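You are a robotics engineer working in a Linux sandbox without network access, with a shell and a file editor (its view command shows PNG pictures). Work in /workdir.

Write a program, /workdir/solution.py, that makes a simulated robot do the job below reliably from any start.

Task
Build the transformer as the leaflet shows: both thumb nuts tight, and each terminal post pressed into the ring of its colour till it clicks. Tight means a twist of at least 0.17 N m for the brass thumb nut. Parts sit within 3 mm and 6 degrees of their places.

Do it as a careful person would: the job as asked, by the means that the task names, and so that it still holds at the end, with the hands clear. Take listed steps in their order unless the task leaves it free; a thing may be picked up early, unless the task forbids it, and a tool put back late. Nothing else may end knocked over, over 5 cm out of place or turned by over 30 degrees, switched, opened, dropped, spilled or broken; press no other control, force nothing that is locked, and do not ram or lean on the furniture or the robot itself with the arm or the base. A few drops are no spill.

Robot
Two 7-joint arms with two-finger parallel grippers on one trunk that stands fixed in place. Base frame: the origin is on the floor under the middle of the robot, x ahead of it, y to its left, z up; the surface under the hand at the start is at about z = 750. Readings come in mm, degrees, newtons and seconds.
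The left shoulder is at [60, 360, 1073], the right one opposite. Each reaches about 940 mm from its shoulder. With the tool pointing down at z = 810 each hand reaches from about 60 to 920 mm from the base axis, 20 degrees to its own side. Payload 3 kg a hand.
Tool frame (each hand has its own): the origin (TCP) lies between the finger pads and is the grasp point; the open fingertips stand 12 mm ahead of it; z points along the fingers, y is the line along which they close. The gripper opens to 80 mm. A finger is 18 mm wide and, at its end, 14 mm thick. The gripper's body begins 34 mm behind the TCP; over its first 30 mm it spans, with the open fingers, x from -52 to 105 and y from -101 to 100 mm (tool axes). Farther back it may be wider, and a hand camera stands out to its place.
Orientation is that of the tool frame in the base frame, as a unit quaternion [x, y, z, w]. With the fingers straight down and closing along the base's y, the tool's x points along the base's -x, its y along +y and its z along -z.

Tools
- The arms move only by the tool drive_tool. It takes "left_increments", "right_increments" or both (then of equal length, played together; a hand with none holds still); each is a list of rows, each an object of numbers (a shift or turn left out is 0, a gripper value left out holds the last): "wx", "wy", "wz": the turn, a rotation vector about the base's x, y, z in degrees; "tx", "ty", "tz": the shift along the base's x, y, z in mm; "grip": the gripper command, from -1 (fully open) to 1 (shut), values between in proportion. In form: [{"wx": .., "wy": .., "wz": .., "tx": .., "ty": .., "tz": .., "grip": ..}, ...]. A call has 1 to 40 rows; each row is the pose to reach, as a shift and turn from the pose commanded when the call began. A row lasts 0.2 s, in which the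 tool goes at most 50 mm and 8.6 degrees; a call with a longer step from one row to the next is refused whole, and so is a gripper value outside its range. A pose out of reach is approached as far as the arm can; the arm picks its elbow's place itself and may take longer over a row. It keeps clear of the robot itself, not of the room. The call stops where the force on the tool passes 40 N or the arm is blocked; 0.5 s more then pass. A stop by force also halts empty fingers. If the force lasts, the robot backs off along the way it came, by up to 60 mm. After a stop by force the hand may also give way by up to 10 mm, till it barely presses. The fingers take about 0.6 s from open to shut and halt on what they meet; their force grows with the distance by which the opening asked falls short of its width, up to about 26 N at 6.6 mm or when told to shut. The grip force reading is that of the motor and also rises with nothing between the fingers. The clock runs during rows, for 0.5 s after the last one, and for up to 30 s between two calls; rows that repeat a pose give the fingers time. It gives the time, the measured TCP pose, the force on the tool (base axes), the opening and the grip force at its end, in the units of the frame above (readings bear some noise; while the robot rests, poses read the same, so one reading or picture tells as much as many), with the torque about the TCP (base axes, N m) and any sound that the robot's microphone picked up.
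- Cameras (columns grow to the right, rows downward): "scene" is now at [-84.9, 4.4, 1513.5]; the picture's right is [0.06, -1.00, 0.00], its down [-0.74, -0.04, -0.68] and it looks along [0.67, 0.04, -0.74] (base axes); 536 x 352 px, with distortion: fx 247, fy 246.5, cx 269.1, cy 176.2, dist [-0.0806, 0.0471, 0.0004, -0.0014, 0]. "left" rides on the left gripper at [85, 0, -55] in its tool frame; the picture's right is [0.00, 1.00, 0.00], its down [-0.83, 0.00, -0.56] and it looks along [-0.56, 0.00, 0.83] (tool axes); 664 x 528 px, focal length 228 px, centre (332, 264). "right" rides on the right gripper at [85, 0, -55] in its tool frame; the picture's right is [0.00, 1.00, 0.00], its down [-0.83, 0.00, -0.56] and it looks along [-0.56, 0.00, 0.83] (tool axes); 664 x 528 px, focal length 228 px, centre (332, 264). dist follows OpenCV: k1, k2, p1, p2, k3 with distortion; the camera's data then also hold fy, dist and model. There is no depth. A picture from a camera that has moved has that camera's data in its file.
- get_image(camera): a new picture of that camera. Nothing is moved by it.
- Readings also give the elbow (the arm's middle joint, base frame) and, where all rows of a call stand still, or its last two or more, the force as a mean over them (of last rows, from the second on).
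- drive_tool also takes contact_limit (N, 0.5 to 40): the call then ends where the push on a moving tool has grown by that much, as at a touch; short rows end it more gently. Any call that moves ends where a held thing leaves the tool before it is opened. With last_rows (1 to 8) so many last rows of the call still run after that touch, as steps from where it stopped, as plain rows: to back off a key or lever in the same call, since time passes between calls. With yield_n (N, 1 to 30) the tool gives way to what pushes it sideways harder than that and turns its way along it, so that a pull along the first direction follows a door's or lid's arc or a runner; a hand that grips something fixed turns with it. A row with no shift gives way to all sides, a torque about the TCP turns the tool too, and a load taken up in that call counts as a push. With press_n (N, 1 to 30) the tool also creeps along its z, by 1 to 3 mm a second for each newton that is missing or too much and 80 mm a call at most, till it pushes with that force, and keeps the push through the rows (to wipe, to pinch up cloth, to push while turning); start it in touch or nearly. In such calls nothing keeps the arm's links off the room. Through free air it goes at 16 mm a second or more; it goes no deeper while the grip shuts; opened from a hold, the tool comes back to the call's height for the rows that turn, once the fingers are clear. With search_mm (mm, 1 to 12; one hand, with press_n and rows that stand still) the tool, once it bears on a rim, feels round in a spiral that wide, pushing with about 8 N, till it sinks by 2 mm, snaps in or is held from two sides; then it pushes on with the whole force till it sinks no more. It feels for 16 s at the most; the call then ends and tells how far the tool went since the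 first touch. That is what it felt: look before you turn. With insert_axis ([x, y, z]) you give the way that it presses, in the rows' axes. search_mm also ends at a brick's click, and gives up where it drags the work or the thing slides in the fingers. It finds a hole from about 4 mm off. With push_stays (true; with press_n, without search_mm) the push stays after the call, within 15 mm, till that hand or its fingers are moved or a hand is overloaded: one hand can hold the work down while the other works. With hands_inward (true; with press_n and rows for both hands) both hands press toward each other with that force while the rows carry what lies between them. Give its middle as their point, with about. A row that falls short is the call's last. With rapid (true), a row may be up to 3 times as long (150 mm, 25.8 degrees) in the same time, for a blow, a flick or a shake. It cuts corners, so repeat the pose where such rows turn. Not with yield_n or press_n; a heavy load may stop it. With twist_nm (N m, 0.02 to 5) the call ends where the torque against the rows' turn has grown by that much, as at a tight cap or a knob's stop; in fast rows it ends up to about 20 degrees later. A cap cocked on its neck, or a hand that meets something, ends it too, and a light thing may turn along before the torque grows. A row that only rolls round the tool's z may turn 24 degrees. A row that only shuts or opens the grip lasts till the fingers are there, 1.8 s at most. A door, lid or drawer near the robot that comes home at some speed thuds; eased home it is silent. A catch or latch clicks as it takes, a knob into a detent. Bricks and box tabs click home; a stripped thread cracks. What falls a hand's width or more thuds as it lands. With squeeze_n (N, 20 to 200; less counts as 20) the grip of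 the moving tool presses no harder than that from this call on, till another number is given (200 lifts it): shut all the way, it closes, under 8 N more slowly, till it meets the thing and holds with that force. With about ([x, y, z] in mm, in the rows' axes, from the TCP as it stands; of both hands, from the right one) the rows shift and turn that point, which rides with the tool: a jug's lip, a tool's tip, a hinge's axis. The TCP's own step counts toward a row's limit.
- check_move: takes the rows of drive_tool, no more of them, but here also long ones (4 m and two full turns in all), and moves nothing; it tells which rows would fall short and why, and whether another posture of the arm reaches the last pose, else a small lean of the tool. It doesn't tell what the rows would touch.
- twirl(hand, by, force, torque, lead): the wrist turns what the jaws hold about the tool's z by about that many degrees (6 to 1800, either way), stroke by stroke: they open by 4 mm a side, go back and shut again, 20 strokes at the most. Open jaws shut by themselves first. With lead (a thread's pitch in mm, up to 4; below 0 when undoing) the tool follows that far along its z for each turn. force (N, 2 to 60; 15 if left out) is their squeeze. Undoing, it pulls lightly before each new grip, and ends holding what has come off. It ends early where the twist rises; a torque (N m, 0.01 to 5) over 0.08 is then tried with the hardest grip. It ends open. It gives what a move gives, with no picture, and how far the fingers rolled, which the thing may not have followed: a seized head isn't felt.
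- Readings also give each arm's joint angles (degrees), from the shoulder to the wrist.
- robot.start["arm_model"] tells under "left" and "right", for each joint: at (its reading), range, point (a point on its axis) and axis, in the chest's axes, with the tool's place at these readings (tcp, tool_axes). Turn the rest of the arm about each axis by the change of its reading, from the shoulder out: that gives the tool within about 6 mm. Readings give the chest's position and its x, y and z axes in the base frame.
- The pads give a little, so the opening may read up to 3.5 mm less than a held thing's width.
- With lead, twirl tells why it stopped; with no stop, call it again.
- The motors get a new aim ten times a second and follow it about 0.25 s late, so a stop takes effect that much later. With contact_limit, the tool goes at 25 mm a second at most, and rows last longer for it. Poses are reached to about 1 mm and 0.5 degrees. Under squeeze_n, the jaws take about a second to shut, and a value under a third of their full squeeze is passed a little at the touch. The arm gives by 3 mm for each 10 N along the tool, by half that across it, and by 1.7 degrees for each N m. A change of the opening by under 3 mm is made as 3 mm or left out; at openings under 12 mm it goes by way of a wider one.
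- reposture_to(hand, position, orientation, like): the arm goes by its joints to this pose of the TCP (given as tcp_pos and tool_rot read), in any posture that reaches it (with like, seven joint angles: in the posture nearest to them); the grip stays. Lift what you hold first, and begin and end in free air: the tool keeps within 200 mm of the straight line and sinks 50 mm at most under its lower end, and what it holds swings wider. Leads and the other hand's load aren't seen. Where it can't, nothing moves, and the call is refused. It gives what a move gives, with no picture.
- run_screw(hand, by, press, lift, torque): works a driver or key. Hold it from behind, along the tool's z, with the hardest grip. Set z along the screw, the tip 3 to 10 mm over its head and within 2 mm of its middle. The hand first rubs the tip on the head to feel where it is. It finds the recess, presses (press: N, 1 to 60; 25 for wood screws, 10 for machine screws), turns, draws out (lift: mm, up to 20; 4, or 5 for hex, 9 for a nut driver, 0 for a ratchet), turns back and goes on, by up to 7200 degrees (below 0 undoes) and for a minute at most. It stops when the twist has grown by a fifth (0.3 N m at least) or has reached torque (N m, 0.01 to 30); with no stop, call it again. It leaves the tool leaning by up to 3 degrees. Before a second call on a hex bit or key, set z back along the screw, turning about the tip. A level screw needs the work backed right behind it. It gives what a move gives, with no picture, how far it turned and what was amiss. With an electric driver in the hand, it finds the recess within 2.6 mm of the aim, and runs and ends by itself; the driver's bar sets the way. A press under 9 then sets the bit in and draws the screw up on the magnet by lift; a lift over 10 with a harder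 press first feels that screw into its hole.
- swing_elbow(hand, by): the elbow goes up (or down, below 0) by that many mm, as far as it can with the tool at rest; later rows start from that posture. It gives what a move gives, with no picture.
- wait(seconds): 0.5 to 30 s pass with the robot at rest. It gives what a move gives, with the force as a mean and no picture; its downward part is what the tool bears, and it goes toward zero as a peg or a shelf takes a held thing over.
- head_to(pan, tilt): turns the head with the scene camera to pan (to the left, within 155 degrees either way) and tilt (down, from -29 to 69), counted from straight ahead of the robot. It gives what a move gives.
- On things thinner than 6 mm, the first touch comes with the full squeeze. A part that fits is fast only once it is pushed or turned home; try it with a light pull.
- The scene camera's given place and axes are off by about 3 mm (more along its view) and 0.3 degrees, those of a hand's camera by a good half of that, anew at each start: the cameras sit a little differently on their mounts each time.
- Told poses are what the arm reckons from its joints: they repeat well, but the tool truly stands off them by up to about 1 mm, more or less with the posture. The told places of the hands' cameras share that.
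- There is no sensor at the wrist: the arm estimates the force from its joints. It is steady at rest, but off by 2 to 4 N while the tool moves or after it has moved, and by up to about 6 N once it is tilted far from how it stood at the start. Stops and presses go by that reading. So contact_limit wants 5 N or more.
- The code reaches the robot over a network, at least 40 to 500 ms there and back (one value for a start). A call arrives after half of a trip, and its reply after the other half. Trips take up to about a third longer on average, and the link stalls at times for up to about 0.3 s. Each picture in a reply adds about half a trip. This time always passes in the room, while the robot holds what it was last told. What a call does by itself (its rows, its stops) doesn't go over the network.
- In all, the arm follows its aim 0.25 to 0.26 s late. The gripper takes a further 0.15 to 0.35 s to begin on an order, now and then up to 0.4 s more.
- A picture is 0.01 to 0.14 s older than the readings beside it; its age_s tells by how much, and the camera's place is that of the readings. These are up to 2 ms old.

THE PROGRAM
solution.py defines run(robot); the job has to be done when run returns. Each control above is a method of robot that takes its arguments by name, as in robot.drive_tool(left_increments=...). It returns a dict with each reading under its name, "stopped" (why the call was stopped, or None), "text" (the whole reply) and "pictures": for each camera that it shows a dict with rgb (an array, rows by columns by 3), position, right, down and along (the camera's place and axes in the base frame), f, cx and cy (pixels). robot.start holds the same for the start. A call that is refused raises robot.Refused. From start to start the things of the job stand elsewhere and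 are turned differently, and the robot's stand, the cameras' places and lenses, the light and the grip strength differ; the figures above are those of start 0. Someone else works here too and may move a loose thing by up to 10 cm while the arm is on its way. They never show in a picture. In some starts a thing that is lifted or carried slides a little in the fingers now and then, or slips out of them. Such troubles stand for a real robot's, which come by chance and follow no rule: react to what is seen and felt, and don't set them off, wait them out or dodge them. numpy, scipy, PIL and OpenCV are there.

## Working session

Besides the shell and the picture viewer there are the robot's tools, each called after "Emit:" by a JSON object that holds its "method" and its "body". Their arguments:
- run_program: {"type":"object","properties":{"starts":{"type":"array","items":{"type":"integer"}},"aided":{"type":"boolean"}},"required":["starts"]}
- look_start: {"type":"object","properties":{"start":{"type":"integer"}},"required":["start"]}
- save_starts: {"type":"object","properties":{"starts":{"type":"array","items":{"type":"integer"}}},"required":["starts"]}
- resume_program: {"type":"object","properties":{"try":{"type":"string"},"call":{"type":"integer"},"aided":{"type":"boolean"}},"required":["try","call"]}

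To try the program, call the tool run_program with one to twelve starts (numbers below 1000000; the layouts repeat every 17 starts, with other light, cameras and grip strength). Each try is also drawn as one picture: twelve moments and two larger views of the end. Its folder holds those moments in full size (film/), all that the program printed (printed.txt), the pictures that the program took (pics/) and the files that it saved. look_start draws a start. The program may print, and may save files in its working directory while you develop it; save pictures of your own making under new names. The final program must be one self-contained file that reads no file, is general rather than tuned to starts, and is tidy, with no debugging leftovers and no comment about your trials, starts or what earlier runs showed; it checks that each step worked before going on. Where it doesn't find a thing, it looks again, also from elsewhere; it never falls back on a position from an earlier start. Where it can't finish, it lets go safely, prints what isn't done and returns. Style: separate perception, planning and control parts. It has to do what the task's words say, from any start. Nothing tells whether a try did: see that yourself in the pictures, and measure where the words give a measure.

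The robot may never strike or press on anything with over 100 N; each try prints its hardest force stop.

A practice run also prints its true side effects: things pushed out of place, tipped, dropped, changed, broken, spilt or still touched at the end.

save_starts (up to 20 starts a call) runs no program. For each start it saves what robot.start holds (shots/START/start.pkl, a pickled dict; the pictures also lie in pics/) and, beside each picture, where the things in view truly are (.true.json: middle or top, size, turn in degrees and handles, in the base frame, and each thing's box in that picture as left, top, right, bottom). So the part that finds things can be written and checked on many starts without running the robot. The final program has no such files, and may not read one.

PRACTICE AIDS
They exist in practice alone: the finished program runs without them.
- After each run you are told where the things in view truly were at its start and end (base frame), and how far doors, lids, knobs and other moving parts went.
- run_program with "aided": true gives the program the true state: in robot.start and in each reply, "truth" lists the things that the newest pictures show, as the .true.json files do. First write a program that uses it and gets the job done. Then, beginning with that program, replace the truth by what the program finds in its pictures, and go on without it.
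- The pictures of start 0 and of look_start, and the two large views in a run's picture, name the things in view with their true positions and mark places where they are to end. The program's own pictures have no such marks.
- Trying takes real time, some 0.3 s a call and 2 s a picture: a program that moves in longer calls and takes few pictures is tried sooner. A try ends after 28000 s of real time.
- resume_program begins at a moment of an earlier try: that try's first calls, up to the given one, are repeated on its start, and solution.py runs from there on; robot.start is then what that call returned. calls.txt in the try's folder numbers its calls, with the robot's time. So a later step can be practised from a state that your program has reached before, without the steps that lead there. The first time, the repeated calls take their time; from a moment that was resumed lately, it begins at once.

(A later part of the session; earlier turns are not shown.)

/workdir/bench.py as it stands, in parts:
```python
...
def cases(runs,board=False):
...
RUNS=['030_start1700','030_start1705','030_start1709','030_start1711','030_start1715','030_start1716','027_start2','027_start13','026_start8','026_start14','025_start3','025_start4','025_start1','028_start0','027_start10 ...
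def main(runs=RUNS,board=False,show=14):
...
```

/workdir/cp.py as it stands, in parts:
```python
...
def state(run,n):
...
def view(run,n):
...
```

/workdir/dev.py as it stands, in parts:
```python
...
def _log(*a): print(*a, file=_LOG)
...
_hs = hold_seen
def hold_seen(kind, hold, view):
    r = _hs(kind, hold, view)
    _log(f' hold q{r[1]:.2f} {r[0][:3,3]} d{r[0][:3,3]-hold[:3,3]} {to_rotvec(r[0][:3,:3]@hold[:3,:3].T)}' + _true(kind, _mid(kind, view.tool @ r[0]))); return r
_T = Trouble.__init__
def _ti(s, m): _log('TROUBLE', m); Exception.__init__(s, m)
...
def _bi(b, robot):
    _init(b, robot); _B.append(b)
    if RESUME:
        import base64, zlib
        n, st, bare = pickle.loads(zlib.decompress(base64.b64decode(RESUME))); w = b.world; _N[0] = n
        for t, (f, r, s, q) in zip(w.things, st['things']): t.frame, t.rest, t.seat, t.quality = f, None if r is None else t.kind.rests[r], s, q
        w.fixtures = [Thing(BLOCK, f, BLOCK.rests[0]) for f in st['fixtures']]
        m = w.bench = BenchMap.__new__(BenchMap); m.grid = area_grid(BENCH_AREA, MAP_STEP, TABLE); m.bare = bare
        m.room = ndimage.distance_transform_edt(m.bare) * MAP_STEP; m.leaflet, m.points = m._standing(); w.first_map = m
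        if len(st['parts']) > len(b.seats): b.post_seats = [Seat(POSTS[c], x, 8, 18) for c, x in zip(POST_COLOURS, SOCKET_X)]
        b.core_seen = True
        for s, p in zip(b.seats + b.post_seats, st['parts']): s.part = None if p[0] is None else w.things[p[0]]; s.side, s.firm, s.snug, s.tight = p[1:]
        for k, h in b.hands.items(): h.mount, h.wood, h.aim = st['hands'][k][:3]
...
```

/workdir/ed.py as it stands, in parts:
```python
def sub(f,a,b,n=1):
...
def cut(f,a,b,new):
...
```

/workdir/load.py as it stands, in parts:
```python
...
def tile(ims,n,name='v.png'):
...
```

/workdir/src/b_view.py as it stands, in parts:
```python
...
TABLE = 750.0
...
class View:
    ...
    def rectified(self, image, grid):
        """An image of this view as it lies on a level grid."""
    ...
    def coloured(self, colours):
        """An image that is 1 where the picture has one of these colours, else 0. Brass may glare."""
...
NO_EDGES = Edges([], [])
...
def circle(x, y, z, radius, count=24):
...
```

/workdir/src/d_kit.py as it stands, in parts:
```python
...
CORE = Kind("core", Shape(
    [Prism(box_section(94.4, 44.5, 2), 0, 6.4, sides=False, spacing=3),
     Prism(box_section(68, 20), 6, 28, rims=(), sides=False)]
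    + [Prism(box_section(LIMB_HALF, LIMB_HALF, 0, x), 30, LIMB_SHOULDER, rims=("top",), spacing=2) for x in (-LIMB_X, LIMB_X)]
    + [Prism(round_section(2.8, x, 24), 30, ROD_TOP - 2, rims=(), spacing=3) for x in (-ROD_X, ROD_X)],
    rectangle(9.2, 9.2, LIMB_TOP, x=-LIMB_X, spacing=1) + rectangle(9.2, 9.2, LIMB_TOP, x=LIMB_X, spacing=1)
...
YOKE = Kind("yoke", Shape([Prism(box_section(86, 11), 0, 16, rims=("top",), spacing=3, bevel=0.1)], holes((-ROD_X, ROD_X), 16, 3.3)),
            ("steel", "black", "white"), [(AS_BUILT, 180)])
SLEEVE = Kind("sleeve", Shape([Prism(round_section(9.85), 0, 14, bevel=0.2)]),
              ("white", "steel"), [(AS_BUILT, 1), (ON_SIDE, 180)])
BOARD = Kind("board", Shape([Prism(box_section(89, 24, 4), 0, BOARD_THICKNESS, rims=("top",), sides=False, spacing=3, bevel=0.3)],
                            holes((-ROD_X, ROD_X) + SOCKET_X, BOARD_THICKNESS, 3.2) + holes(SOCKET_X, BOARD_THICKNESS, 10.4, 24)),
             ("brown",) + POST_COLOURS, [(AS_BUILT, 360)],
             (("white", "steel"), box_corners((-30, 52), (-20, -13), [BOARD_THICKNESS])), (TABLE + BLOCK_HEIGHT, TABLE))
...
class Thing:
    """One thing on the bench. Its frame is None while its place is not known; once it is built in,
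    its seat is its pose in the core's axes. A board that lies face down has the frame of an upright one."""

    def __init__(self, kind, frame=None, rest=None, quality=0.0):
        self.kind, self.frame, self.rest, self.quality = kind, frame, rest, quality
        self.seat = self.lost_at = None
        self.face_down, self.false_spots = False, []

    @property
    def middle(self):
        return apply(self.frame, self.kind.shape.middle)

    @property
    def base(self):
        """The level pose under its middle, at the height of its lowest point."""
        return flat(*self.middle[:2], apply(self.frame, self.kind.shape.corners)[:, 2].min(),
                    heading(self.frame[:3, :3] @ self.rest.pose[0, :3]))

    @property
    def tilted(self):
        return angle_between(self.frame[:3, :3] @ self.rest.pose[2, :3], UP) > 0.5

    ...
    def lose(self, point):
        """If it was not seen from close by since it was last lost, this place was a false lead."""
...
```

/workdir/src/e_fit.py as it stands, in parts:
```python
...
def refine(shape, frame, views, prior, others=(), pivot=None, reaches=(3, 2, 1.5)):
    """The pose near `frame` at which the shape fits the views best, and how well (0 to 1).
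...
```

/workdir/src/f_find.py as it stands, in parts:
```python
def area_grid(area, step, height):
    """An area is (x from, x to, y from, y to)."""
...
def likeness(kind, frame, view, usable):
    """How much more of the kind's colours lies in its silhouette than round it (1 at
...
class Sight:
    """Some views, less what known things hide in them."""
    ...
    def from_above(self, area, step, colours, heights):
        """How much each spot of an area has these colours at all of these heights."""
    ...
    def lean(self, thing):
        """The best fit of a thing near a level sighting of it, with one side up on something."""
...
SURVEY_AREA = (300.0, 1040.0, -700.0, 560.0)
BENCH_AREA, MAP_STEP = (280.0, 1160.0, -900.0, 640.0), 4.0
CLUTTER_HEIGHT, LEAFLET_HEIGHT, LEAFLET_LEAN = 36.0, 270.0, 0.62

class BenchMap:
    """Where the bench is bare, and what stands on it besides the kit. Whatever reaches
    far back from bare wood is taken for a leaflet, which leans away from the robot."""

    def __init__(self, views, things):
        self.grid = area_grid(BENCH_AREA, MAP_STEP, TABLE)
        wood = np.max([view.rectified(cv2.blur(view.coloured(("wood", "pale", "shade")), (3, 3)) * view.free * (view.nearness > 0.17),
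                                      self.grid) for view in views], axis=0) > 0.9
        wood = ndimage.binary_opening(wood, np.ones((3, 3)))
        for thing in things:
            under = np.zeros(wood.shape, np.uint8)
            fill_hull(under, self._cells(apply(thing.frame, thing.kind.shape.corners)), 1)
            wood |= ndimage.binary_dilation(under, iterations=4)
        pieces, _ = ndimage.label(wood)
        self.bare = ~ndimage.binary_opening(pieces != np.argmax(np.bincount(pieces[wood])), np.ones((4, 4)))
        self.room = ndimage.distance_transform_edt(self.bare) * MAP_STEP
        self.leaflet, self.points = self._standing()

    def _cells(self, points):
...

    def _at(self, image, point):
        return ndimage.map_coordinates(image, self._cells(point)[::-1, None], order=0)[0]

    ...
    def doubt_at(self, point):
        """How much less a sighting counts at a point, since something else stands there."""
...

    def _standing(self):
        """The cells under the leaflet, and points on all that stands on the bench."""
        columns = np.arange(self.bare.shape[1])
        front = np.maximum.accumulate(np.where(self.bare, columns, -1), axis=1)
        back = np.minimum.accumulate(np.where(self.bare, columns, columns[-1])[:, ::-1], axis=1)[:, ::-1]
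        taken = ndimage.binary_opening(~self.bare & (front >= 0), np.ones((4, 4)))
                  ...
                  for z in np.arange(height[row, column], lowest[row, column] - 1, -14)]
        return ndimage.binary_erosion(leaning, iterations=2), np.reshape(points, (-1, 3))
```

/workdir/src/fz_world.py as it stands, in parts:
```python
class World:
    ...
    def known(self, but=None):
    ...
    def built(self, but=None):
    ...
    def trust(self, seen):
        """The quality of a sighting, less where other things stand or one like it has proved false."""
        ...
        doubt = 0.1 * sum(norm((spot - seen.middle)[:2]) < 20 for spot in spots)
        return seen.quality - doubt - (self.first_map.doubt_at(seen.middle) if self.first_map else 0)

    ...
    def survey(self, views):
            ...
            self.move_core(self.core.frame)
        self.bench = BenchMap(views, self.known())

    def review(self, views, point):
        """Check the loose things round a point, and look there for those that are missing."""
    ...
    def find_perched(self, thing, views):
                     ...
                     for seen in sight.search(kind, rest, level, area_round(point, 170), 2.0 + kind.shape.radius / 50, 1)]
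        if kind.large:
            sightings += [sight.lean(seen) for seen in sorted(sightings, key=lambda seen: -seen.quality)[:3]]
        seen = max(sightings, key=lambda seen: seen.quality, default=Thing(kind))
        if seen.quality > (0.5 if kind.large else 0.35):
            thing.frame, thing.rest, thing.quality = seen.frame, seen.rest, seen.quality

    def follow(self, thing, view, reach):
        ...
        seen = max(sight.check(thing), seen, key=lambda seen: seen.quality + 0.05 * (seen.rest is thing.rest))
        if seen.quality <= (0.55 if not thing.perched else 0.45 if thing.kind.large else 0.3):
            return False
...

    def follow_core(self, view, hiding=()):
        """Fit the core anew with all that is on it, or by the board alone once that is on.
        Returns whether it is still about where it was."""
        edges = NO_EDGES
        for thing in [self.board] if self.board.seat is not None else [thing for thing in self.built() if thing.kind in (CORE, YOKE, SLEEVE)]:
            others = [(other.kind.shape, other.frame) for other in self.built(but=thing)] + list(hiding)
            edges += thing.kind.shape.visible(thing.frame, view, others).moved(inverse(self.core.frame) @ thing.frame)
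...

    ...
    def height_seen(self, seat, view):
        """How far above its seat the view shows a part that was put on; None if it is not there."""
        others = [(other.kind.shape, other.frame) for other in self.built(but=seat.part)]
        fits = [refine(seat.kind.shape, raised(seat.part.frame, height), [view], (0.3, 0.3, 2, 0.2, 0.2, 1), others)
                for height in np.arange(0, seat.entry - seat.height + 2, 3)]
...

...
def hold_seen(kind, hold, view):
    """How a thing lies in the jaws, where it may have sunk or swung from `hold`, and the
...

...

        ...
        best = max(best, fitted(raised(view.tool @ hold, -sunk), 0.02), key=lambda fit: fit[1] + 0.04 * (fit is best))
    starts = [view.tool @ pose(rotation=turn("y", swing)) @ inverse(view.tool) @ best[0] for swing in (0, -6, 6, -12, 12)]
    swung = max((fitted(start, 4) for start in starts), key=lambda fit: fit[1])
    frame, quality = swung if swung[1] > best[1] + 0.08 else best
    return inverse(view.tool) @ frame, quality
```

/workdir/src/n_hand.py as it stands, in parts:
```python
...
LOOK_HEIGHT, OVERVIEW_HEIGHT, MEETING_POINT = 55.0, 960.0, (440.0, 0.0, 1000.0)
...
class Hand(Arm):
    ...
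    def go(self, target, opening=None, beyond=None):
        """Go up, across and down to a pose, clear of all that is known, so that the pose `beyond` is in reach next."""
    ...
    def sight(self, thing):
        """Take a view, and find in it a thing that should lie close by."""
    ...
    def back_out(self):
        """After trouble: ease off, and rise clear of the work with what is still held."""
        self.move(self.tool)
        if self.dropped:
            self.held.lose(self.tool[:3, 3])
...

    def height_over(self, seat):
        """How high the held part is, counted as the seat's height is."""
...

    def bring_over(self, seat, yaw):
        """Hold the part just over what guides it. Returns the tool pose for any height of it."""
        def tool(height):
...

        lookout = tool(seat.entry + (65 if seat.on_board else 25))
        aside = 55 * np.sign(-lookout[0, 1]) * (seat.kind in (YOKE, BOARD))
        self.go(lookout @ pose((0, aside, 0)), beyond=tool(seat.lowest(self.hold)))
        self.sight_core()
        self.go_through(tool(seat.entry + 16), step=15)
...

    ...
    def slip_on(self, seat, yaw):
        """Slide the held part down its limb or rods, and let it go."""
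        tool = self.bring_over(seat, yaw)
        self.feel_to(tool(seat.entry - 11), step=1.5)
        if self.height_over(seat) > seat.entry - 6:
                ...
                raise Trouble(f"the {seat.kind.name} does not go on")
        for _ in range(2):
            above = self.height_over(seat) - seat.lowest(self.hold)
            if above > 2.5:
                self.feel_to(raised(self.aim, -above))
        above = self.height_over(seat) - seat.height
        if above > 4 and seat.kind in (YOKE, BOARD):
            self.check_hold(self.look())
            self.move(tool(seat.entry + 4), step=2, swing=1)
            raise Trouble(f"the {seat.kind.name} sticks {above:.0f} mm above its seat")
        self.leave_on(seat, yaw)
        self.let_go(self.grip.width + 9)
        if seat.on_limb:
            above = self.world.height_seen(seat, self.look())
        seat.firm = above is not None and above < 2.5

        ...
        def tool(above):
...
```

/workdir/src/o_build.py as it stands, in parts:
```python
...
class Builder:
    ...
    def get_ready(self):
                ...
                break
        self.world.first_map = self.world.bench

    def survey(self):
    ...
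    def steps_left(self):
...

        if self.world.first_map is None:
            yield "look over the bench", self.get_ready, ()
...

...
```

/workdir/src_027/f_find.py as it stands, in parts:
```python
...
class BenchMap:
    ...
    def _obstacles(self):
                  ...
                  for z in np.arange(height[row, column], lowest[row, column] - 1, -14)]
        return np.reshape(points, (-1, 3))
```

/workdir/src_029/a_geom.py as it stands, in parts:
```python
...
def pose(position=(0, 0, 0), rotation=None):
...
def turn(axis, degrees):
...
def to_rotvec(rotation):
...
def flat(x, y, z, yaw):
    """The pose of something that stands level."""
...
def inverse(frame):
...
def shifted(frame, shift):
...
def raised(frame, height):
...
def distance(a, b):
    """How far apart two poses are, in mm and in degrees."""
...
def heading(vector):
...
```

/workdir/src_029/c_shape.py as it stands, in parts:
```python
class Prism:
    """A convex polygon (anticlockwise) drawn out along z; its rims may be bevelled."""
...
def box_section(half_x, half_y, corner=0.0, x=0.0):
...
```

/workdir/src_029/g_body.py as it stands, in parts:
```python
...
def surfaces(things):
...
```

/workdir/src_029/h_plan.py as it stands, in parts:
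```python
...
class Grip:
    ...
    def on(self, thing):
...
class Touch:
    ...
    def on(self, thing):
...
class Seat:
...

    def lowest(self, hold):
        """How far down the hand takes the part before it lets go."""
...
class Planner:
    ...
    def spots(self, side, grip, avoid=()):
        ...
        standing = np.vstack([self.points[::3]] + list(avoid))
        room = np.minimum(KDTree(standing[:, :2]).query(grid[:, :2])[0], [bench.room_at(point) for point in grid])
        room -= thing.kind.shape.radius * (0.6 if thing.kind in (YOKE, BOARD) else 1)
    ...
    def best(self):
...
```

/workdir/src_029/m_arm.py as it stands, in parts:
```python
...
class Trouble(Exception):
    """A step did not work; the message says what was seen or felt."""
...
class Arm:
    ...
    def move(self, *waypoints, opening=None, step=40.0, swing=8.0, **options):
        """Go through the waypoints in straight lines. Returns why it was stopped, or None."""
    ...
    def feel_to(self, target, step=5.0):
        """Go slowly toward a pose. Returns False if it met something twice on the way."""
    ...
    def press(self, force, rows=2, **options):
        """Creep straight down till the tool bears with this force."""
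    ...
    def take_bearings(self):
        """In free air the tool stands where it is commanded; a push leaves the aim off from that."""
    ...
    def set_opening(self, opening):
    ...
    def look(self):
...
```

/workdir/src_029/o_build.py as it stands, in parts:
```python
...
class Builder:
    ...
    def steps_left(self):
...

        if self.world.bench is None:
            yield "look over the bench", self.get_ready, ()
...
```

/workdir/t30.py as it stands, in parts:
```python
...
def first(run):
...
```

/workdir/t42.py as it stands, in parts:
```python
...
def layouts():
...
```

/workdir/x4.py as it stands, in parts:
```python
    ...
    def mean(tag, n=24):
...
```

```bash
cd /workdir && cat > t59.py <<'E'
from bench import *
out=collections.defaultdict(list)
for run,n in cases(RUNS):
    st=pickle.load(open(f'runs/{run}/states.pkl','rb'))[0][n]; h=st['hands'][st['hand']][4]
    if h in (1,2):
        v,w,held,hold=view(run,n); hold,q=hold_seen(held.kind,hold,v)
        pivot = flat(*v.tool[:3, 3], heading(v.tool[:, 1]) - 90); r=[]
        for s in (0,-3,3):
            start=v.tool@pose(rotation=turn('y',s))@hold
            f,sup=refine(held.kind.shape,start,[v],(0.3,0.3,0.5,0.2,4,0.3),pivot=pivot); r.append((round(sup,2),round(to_rotvec(f[:3,:3].T@(v.tool@hold)[:3,:3])[1],1)))
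        out[held.kind.name].append(max(r)[1]); out[held.kind.name+' same'].append(r[0][1])
for k,v in out.items(): print(k,np.array(v))
E
OMP_NUM_THREADS=1 python3 t59.py; ./lg 030_start1711 170 | grep -B3 -A12 "op 27.5 STOP" | grep -v -E "rack|block" | sed 's/  */ /g'
```

```text
yoke [-0.5 -0.1 -0.3  0.3 -0.5 -0.8 -0.3 -0.1 -0.  -0.1  0.5  0.2 -1.3  0.1 -0.2]
yoke same [-0.  -0.1 -0.3  0.3  0.3 -0.4 -0.4 -0.1 -0.  -0.1  0.6  0.2 -0.1  0.1 -0.2]
board [-0.   0.1 -0.2  0.1  0.   0.2  0.  -0.2 -0.   0.3  0.3  0.3 -0.  -0.1 -0. ]
board same [-0.   0.1 -0.2  0.1  0.   0.1  0.  -0.2 -0.   0.3  0.3  0.3 -0.  -0.1 -0. ]
 follow copper coil 64 True q0.83 [523.7 58.7 750. ] 27.0 rest0
 settled err [ 0.3 -0.3 -0.2] off [0. 0. 0.]
OVER x35.0 yaw180
 #99 t177 r 15r [618. 22. 865.3] F [ 0.4 -1. -0.6] op 27.5 STOP stopped in row 9 (right hand): the held thing left the tool
TROUBLE the right arm was stopped: stopped in row 9 (right hand): the held thing left the tool; the commanded pose is now the measured one
CLEAR [618. 22. 865.3]
 review missing [] 
ADVANCE after #107 the right copper coil at 38 mm
TAKE right copper coil [608.1 50.8 750. ] 59.5 yaw90 l0.0 s0.0 r0.0 a0 g7 
 follow copper coil 64 True q0.85 [607.6 51.5 750. ] 59.8 rest0
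 settled err [0. 0.3 0.2] off [0. 0. 0.]
OVER x35.0 yaw270
 hold q0.71 [-0.7 -0. 25.1] d[-0.5 -0. 0.4] [0. 0. 0.]
 core True q0.79 [ 703. -122.6 750. ] -102.1
```

```bash
cd /workdir && python3 - <<'E'
from ed import *
sub('fz','''    starts = [view.tool @ pose(rotation=turn("y", swing)) @ inverse(view.tool) @ best[0] for swing in (0, -6, 6, -12, 12)]''',
'''    starts = [view.tool @ pose(rotation=turn("y", swing)) @ start for start in (hold, inverse(view.tool) @ best[0])
              for swing in (0, -3, 3, -6, 6, -12, 12)]''')
sub('fz','best[1] + 0.08 else best','best[1] + (0.03 if kind in (YOKE, BOARD) else 0.08) else best')
E
cat > t59.py <<'E'
from bench import *
out=collections.defaultdict(list)
for run,n in cases(RUNS):
    st=pickle.load(open(f'runs/{run}/states.pkl','rb'))[0][n]; h=st['hands'][st['hand']][4]
    if h in (1,2):
        v,w,held,hold0=view(run,n); hold,q=hold_seen(held.kind,hold0,v); out[held.kind.name].append(distance(hold,hold0)[1])
        for s in (-2.7,2.7):
            h1=pose(rotation=turn('y',s))@hold; out[held.kind.name+str(s)].append(distance(hold_seen(held.kind,h1,v)[0],h1)[1])
np.set_printoptions(precision=1)
for k,v in out.items(): print(k,np.array(v))
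E
OMP_NUM_THREADS=1 python3 t59.py
```

```text
yoke [0.5 0.2 0.3 0.4 0.4 0.  0.1 0.3 2.4 0.1 0.1 0.3 2.1 0.1 0. ]
yoke-2.7 [2.7 2.  2.7 2.7 2.7 1.2 3.  2.4 2.3 2.7 2.1 2.9 1.6 2.8 2.5]
yoke2.7 [2.8 3.2 2.7 2.7 1.9 3.1 2.6 2.7 2.7 2.7 3.  2.5 4.3 3.2 3. ]
board [0.1 0.4 0.1 0.2 3.3 0.1 0.1 0.  0.  0.1 0.4 0.1 0.1 0.3 0.2]
board-2.7 [2.7 2.6 2.9 2.9 2.7 2.8 2.7 2.6 2.7 3.  2.7 3.  2.7 2.6 2.7]
board2.7 [2.7 2.8 2.5 2.6 2.7 2.5 2.7 2.9 2.7 2.4 2.7 2.4 2.6 2.8 2.8]
```

```bash
cd /workdir && python3 - <<'E'
from ed import *
cut('fz','def hold_seen',None,'''def fit_held(kind, hold, view, sink, swing):
    """The best fit near `hold` of a thing in the jaws, which may have sunk (mm) and
    swung (degrees) by about so much, and the quality (0 to 1) of that sighting."""
    pivot = flat(*view.tool[:3, 3], heading(view.tool[:, 1]) - 90)
    frame, support = refine(kind.shape, view.tool @ hold, [view], (0.3, 0.3, sink, 0.2, swing, 0.3), pivot=pivot)
    return inverse(view.tool) @ frame, float(np.sqrt(max(likeness(kind, frame, view, view.free)[0], 0.3) * support))


def swung_hold(kind, hold, view, sink, swings):
    fits = (fit_held(kind, pose(rotation=turn("y", swing)) @ hold, view, sink, 4) for swing in swings)
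    return max(fits, key=lambda fit: fit[1])


def hold_seen(kind, hold, view):
    """How a thing lies in the jaws, where it may have slid from `hold`, and the quality of that sighting."""
    best = fit_held(kind, hold, view, 2, 0.02)
    for sunk in (3, 6, 9):
        lower = fit_held(kind, shifted(hold, -sunk * view.tool[2, :3]), view, 2, 0.02)
        best = lower if lower[1] > best[1] + 0.04 else best
    swung = swung_hold(kind, best[0], view, 2, (0, -6, 6, -12, 12))
    return swung if swung[1] > best[1] + 0.08 else best
''')
# side lookouts
sub('n','''        lookout = tool(seat.entry + (65 if seat.on_board else 25))
        aside = 55 * np.sign(-lookout[0, 1]) * (seat.kind in (YOKE, BOARD))
        self.go(lookout @ pose((0, aside, 0)), beyond=tool(seat.lowest(self.hold)))
''','''        above, aside = seat.lookout
        lookout = tool(seat.entry + above)
        self.go(lookout @ pose((0, -aside * np.sign(lookout[0, 1]), 0)), beyond=tool(seat.lowest(self.hold)))
''')
sub('h','''    def lowest(self, hold):''','''    @property
    def lookout(self):
        """How far above its entry and aside the part is held, so that the camera sees past it."""
        return (65, 0) if self.on_board else (35, 55) if self.on_limb else (40, 105) if self.kind.large else (25, 0)

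    def lowest(self, hold):''')
cut('n','''        tool = self.bring_over(seat, yaw)
        self.feel_to(tool(seat.entry - 11)''','''        for _ in range(2):
            above = self.height_over''','''        tool, on_both_rods = self.bring_over(seat, yaw), seat.kind in (YOKE, BOARD)
        depth = 5.5 if on_both_rods else 11
        self.feel_to(tool(seat.entry - depth), step=1.5)
        if self.height_over(seat) > seat.entry - depth / 2:
            self.press(8, search_mm=4)
            if self.height_over(seat) > seat.entry - depth / 2:
                raise Trouble(f"the {seat.kind.name} does not go on")
        if on_both_rods and distance(swung_hold(seat.kind, self.hold, self.look(), 0.5, (0, -3, 3, -6, 6))[0], self.hold)[1] > 1.8:
            self.move(tool(seat.entry + 12), step=2)
            raise Trouble(f"the {seat.kind.name} goes on at one end only")
''')
sub('n','''        if above > 4 and seat.kind in (YOKE, BOARD):''','''        if above > 4 and on_both_rods:''')
sub('n','''        if seat.on_limb:
            above = self.world.height_seen(seat, self.look())
            if above is None:''','''        if seat.on_limb and above > 2.5:
            above = self.world.height_seen(seat, self.look())
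            if above is None:''')
sub('fz','''None if it is not there."""
''','''None if it is not there."""
        self.follow_core(view)
''')
cut('n','''        self.move(self.tool)
        if self.dropped:''','''    def height_over''','''        for _ in range(2):
            self.move(self.tool)
            if self.dropped:
                self.held.lose(self.tool[:3, 3])
                self.held = None
            if self.grip and not self.held:
                self.set_opening(max(self.opening, self.grip.opening))
            if not self.move(raised(self.aim, np.clip(TABLE + 230 - self.tool[2, 3], 0, LOOK_HEIGHT)), step=10):
                break
        self.take_bearings()

''')
sub('d','Prism(box_section(94.4, 44.5, 2)','Prism(box_section(94.4, 44.5, 4.5)')
# foreign ground
sub('f','''        self.leaflet, self.points = self._standing()
''','''        self.foreign = ndimage.distance_transform_edt(self.room < FOREIGN_GAP / 2) * MAP_STEP > FOREIGN_GAP / 2
        self.points = self._standing()
''')
sub('f','BENCH_AREA, MAP_STEP = (280.0, 1160.0, -900.0, 640.0), 4.0','BENCH_AREA, MAP_STEP, FOREIGN_GAP = (280.0, 1160.0, -900.0, 640.0), 4.0, 48.0')
cut('f','    def _at(self','    def _standing','''    def _at(self, image, points):
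        return ndimage.map_coordinates(image, self._cells(points).reshape(-1, 2).T[::-1], order=0)

    def room_at(self, points):
        return self._at(self.room, points)

    def share_among_others(self, thing):
        """How much of a thing lies on or between the things that are no part of the kit."""
        return self._at(self.foreign, surfaces([thing])).mean()

''')
sub('f','''"""The cells under the leaflet, and points on all that stands on the bench."""''','''"""Points on all that stands on the bench."""''')
sub('f','return ndimage.binary_erosion(leaning, iterations=2), np.reshape(points, (-1, 3))','return np.reshape(points, (-1, 3))')
sub('h','[bench.room_at(point) for point in grid])','bench.room_at(grid))')
sub('fz','(self.first_map.doubt_at(seen.middle) if self.first_map else 0)','(self.first_map.share_among_others(seen) if self.first_map else 0)')
sub('fz','''        if kind.large:
            sightings += [sight.lean(seen) for seen in sorted(sightings, key=lambda seen: -seen.quality)[:3]]
        seen = max(sightings, key=lambda seen: seen.quality, default=Thing(kind))
        if seen.quality > (0.5 if kind.large else 0.35):''','''        if kind.large:
            sightings += [sight.lean(seen) for seen in sorted(sightings, key=self.trust)[-3:]]
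        seen = max(sightings, key=self.trust, default=None)
        if seen and self.trust(seen) > (0.5 if kind.large else 0.35):''')
for f in ('cp.py','dev.py'):
    sub(f,'m.leaflet, m.points = m._standing()','m.points = m._standing(); m.foreign = ndimage.distance_transform_edt(m.room < FOREIGN_GAP / 2) * MAP_STEP > FOREIGN_GAP / 2')
s=open('dev.py').read()
s=s.replace("_T = Trouble.__init__","""_sh = swung_hold
def swung_hold(kind, hold, view, sink, swings):
    r = _sh(kind, hold, view, sink, swings)
    if sink < 1: _log(f' swing {distance(r[0], hold)[1]:.1f} q{r[1]:.2f}')
    return r
_T = Trouble.__init__""")
open('dev.py','w').write(s)
E
python3 lint.py | grep -v foreign; cat > t60.py <<'E'
from t42 import *
L=layouts(); ims=[]
for k,r in sorted(L.items()):
    w=state(r,first(r))[0]; print(k,[(t.kind.name,round(w.bench.share_among_others(t),2)) for t in w.things if w.bench.share_among_others(t)>0],end='; ')
    im=cv2.cvtColor((w.bench.bare*100+~w.bench.foreign*100).astype('u1'),cv2.COLOR_GRAY2BGR)
    for t in w.known(): cv2.circle(im,tuple(w.bench._cells(t.middle).astype(int)),2,(255,0,0),-1)
    ims.append(im.transpose(1,0,2)[::-1,::-1])
tile(ims[:16],4)
E
OMP_NUM_THREADS=1 python3 t60.py
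```

```text
undefined set()
unused names set()
unused attrs set()
long lines 2 lines 2334
0 []; 1 []; 2 []; 3 []; 4 []; 5 []; 6 []; 7 []; 8 []; 9 []; 10 []; 11 []; 12 []; 13 []; 14 []; 15 []; 16 []; 
```

View /workdir/v.png

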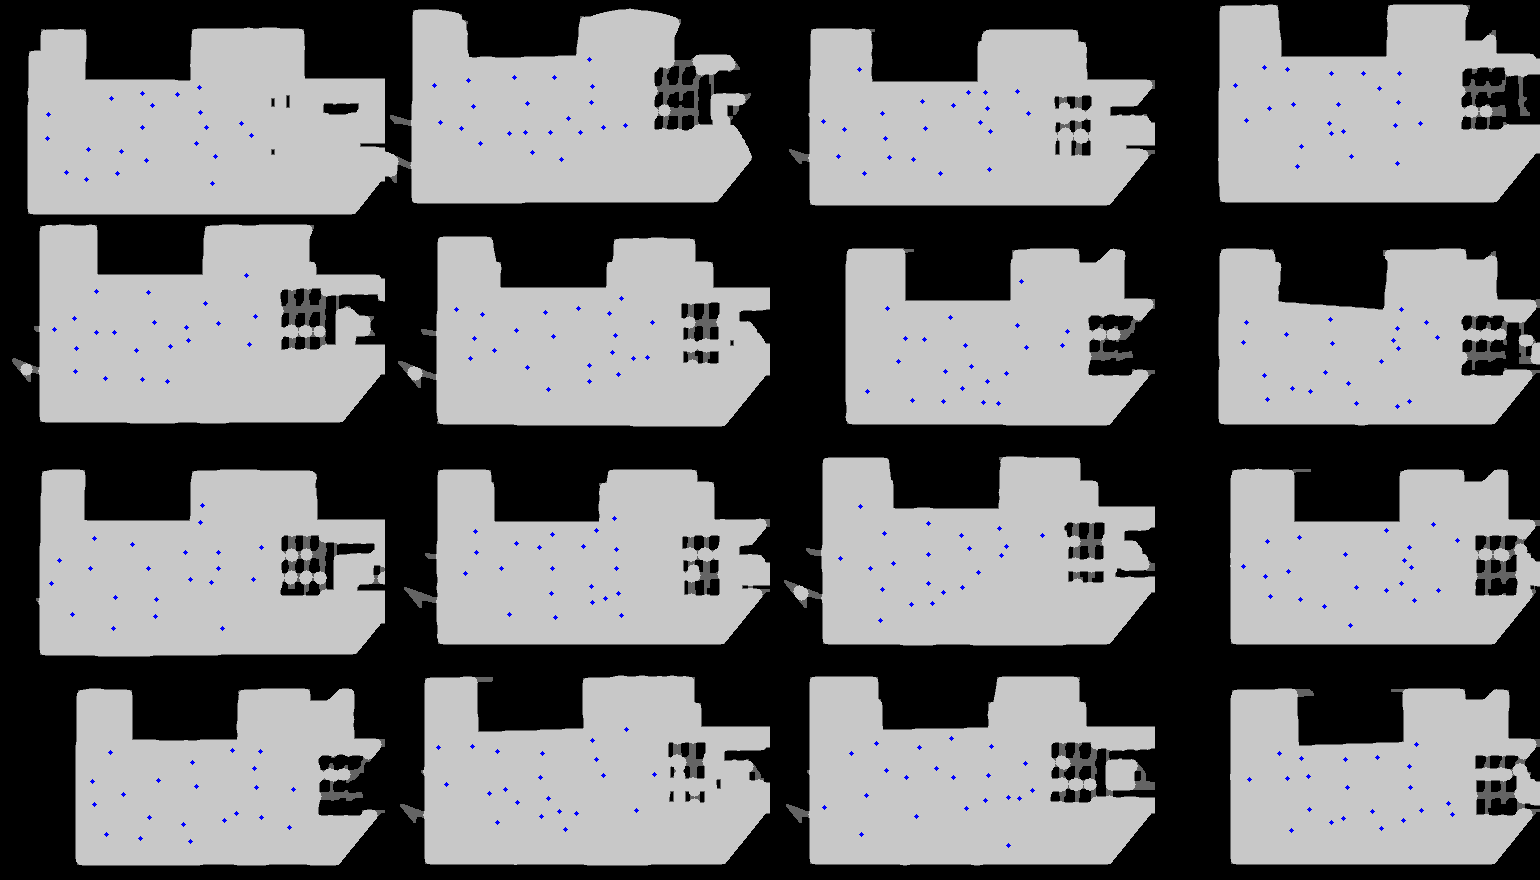

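```bash
cd /workdir && cat > t61.py <<'E'
from t42 import *
L=layouts(); ims=[]
for k in (0,2,13,11):
    run=L[k]; S,_=pickle.load(open(f'runs/{run}/states.pkl','rb')); ns=sorted(k for k in S if k>0)[2:10]
    views=[view(run,n)[0] for n in ns]; w=state(run,first(run))[0]
    s=Sight(views,w.known()); A=(400,1000,-900,-300)
    g=area_grid(A,2,TABLE)
    tot=sum(v.rectified(np.dstack([v.rgb*wt[...,None],wt]),g) for v,wt in zip(views,s.weights)); rgb=gam(tot[...,2::-1]/np.maximum(tot[...,3:],1e-20))
    a=s.from_above(A,2,('wood','pale','shade'),[TABLE])
    ims+=[rgb.transpose(1,0,2)[::-1,::-1],cv2.cvtColor((a*255).astype('u1'),cv2.COLOR_GRAY2BGR).transpose(1,0,2)[::-1,::-1]]
tile(ims,4)
E
OMP_NUM_THREADS=1 python3 t61.py
```

```text
(no output)
```

View /workdir/v.png

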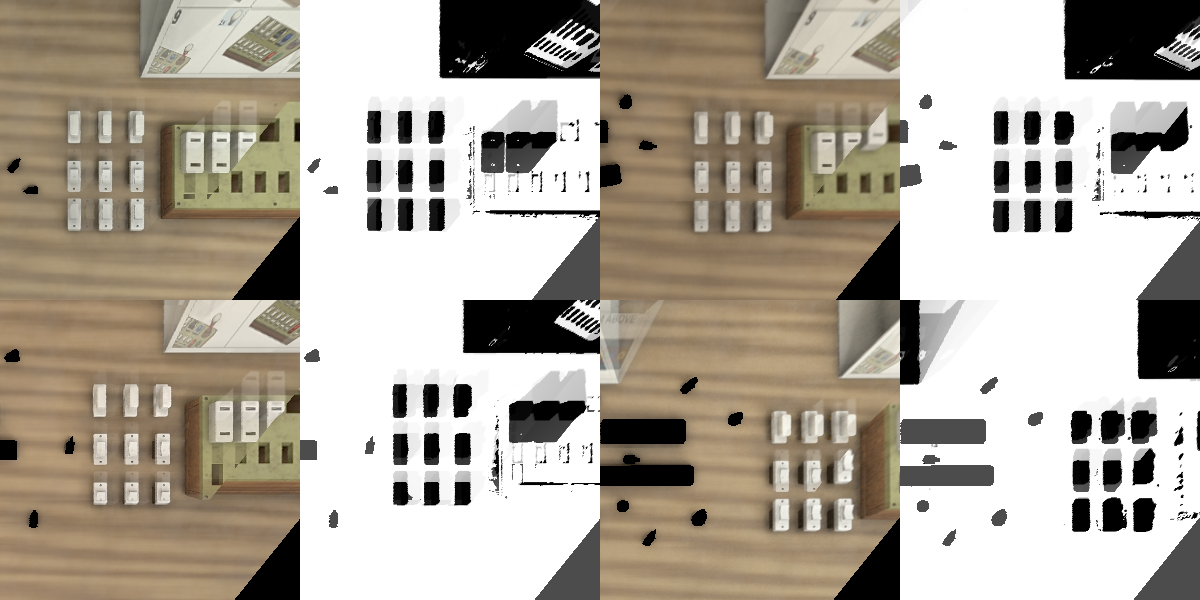

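```bash
cd /workdir && python3 - <<'E'
from ed import *
cut('f','        wood = np.max([view.rectified','        wood = ndimage.binary_opening(wood','''        wood = np.max([view.rectified(cv2.blur(view.coloured(WOODS), (3, 3)) * view.free * (view.nearness > 0.17), self.grid)
                       for view in views], axis=0) > 0.9
        tops, _ = ndimage.label(Sight(views, things).from_above(BENCH_AREA, MAP_STEP, WOODS, [TABLE]) < 0.25)
        wood &= np.bincount(tops.ravel())[tops] * MAP_STEP ** 2 > SMALL_TOP
''')
sub('f','4.0, 48.0','4.0, 72.0')
sub('f','CLUTTER_HEIGHT, LEAFLET_HEIGHT','WOODS, SMALL_TOP = ("wood", "pale", "shade"), 6400.0\nCLUTTER_HEIGHT, LEAFLET_HEIGHT')
sub('f','''Whatever reaches
    far back from bare wood is taken for a leaflet, which leans away from the robot."""''','''A spot is bare if any view
    shows wood there, unless the nearest show the top of a small thing over it. Whatever reaches
    far back from bare wood is taken for a leaflet, which leans away from the robot."""''')
E
cat > t60.py <<'E'
from t42 import *
import multiprocessing as mp
L=layouts()
def one(run):
    S,_=pickle.load(open(f'runs/{run}/states.pkl','rb')); ns=sorted(k for k in S if k>0)[2:10]
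    views=[view(run,n)[0] for n in ns]; w=state(run,first(run))[0]; w.bench=BenchMap(views,w.known())
    print(run,[(t.kind.name,round(w.bench.share_among_others(t),2)) for t in w.things if w.bench.share_among_others(t)>0],round(min(w.bench.room_at(surfaces([t])).min() for t in w.things)),flush=True)
    im=cv2.cvtColor((w.bench.bare*100+~w.bench.foreign*100).astype('u1'),cv2.COLOR_GRAY2BGR)
    for t in w.known(): cv2.circle(im,tuple(w.bench._cells(t.middle).astype(int)),2,(255,0,0),-1)
    return im.transpose(1,0,2)[::-1,::-1]
with mp.Pool(2) as p: tile(p.map(one,[L[k] for k in sorted(L)])[:16],4)
E
OMP_NUM_THREADS=1 python3 t60.py | tr '\n' ';'
```

```text
030_start1700 [] 29;025_start3 [] 24;025_start1 [] 36;025_start4 [] 32;027_start2 [] 16;030_start1705 [] 44;018_start6 [] 32;030_start1709 [] 24;018_start7 [] 39;027_start10 [] 32;026_start8 [] 16;030_start1711 [] 16;018_start12 [] 28;030_start1715 [] 20;027_start13 [] 24;030_start1716 [] 24;026_start14 [] 24;
```

View /workdir/v.png

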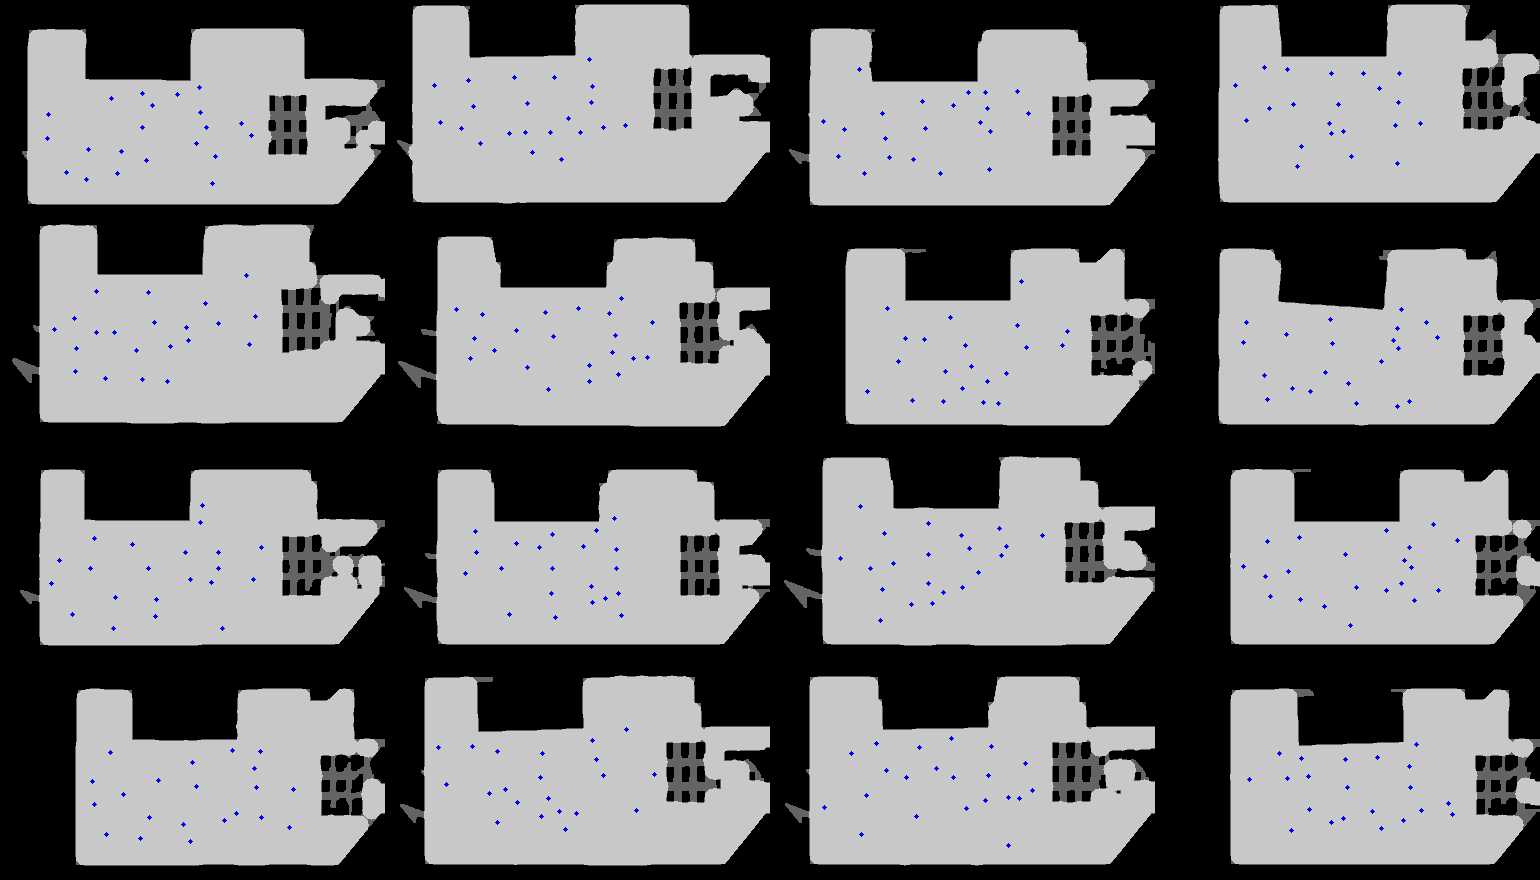

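```bash
cd /workdir && python3 - <<'E'
from ed import *
sub('f','''        self.foreign = ndimage.distance_transform_edt(self.room < FOREIGN_GAP / 2) * MAP_STEP > FOREIGN_GAP / 2
        self.points = self._standing()
''','''        self.points = self._standing()

    @functools.cached_property
    def foreign(self):
        """Where other things stand close together over a stretch wider than any part."""
        crowded = ndimage.distance_transform_edt(self.room < FOREIGN_GAP / 2) * MAP_STEP > FOREIGN_GAP / 2
        return ndimage.binary_opening(crowded, np.ones((int(FOREIGN_GAP / MAP_STEP),) * 2))
''')
for f in ('cp.py','dev.py'):
    sub(f,'; m.foreign = ndimage.distance_transform_edt(m.room < FOREIGN_GAP / 2) * MAP_STEP > FOREIGN_GAP / 2','')
sub('o','''        self.world.first_map = self.world.bench
''','')
sub('o','if self.world.first_map is None:','if self.world.bench is None:')
sub('fz','''        self.bench = BenchMap(views, self.known())
''','''        self.bench = BenchMap(views, self.known())
        self.first_map = self.first_map or self.bench
''')
sub('fz','''        if seen.quality <= (0.55 if not thing.perched''','''        if self.trust(seen) <= (0.55 if not thing.perched''')
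sub('fz','''        edges = NO_EDGES
        for thing in [self.board] if self.board.seat is not None else [thing for thing in self.built() if thing.kind in (CORE, YOKE, SLEEVE)]:
''','''        edges, steady = NO_EDGES, [thing for thing in self.built() if thing.kind in (CORE, YOKE, SLEEVE)]
        for thing in steady if self.board.seat is None else [self.board]:
''')
sub('fz','''"""Fit the core anew with all that is on it, or by the board alone once that is on.''','''"""Fit the core anew with what sits on its rods, or by the board alone once that is on.''')
E
cat lint.py | grep -n long; awk 'length>135{print FILENAME": "length}' src/*.py; OMP_NUM_THREADS=1 python3 t60.py | tr '\n' ';'; OMP_NUM_THREADS=1 python3 -c "
from bench import *
main([r for r in RUNS if r[:3] in ('030','027') and r not in ('030_start1700','030_start1716')],True,5)"
```

```text
18:print('long lines',sum(len(l)>140 for l in src.split('\n')), 'lines',src.count('\n'))
src/e_fit.py: 141
src/h_plan.py: 136
src/h_plan.py: 139
src/o_build.py: 137
025_start3 [] 24;030_start1700 [] 29;025_start4 [] 32;025_start1 [] 36;030_start1705 [] 44;027_start2 [] 16;018_start6 [] 32;030_start1709 [] 24;018_start7 [] 39;027_start10 [] 32;026_start8 [] 16;030_start1711 [] 16;018_start12 [] 28;030_start1715 [] 20;027_start13 [] 24;030_start1716 [] 24;026_start14 [] 24;112 rms [0.96 0.7  0.24] q 0.877 [0.73 0.77 0.78 0.78] >2mm 9 >3mm 1
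112 rms [0.91 0.69 0.28] q 0.871 [0.73 0.75 0.75 0.76] >2mm 9 >3mm 0
start-dependent 12
- 63 [0.79 0.63 0.29] 2.4 0.77
black post 7 [1.06 0.69 0.17] 1.7 0.83
blue post 7 [1.47 0.42 0.08] 3.1 0.85
green post 7 [1.42 0.91 0.17] 2.8 0.8
nut 14 [0.61 0.74 0.3 ] 1.9 0.73
red post 7 [1.33 1.03 0.13] 2.7 0.73
yellow post 7 [0.78 0.69 0.17] 1.5 0.81
('030_start1705', 627, 'blue post') [-3.06  0.12 -0.11  0.85] [-2.98  0.13 -0.12  0.85]
('030_start1705', 602, 'green post') [-2.78 -0.76  0.04  0.92] [-2.76 -0.74  0.02  0.91]
('030_start1705', 518, 'red post') [-2.74 -0.77  0.06  0.88] [-2.73 -0.75 -0.01  0.89]
('030_start1705', 411, '-') [-2.38 -0.1   0.39  0.84] [-1.73 -0.57 -0.26  0.87]
('030_start1711', 561, 'green post') [-0.93 -1.91 -0.32  0.91] [-0.96 -1.95 -0.28  0.89]
```

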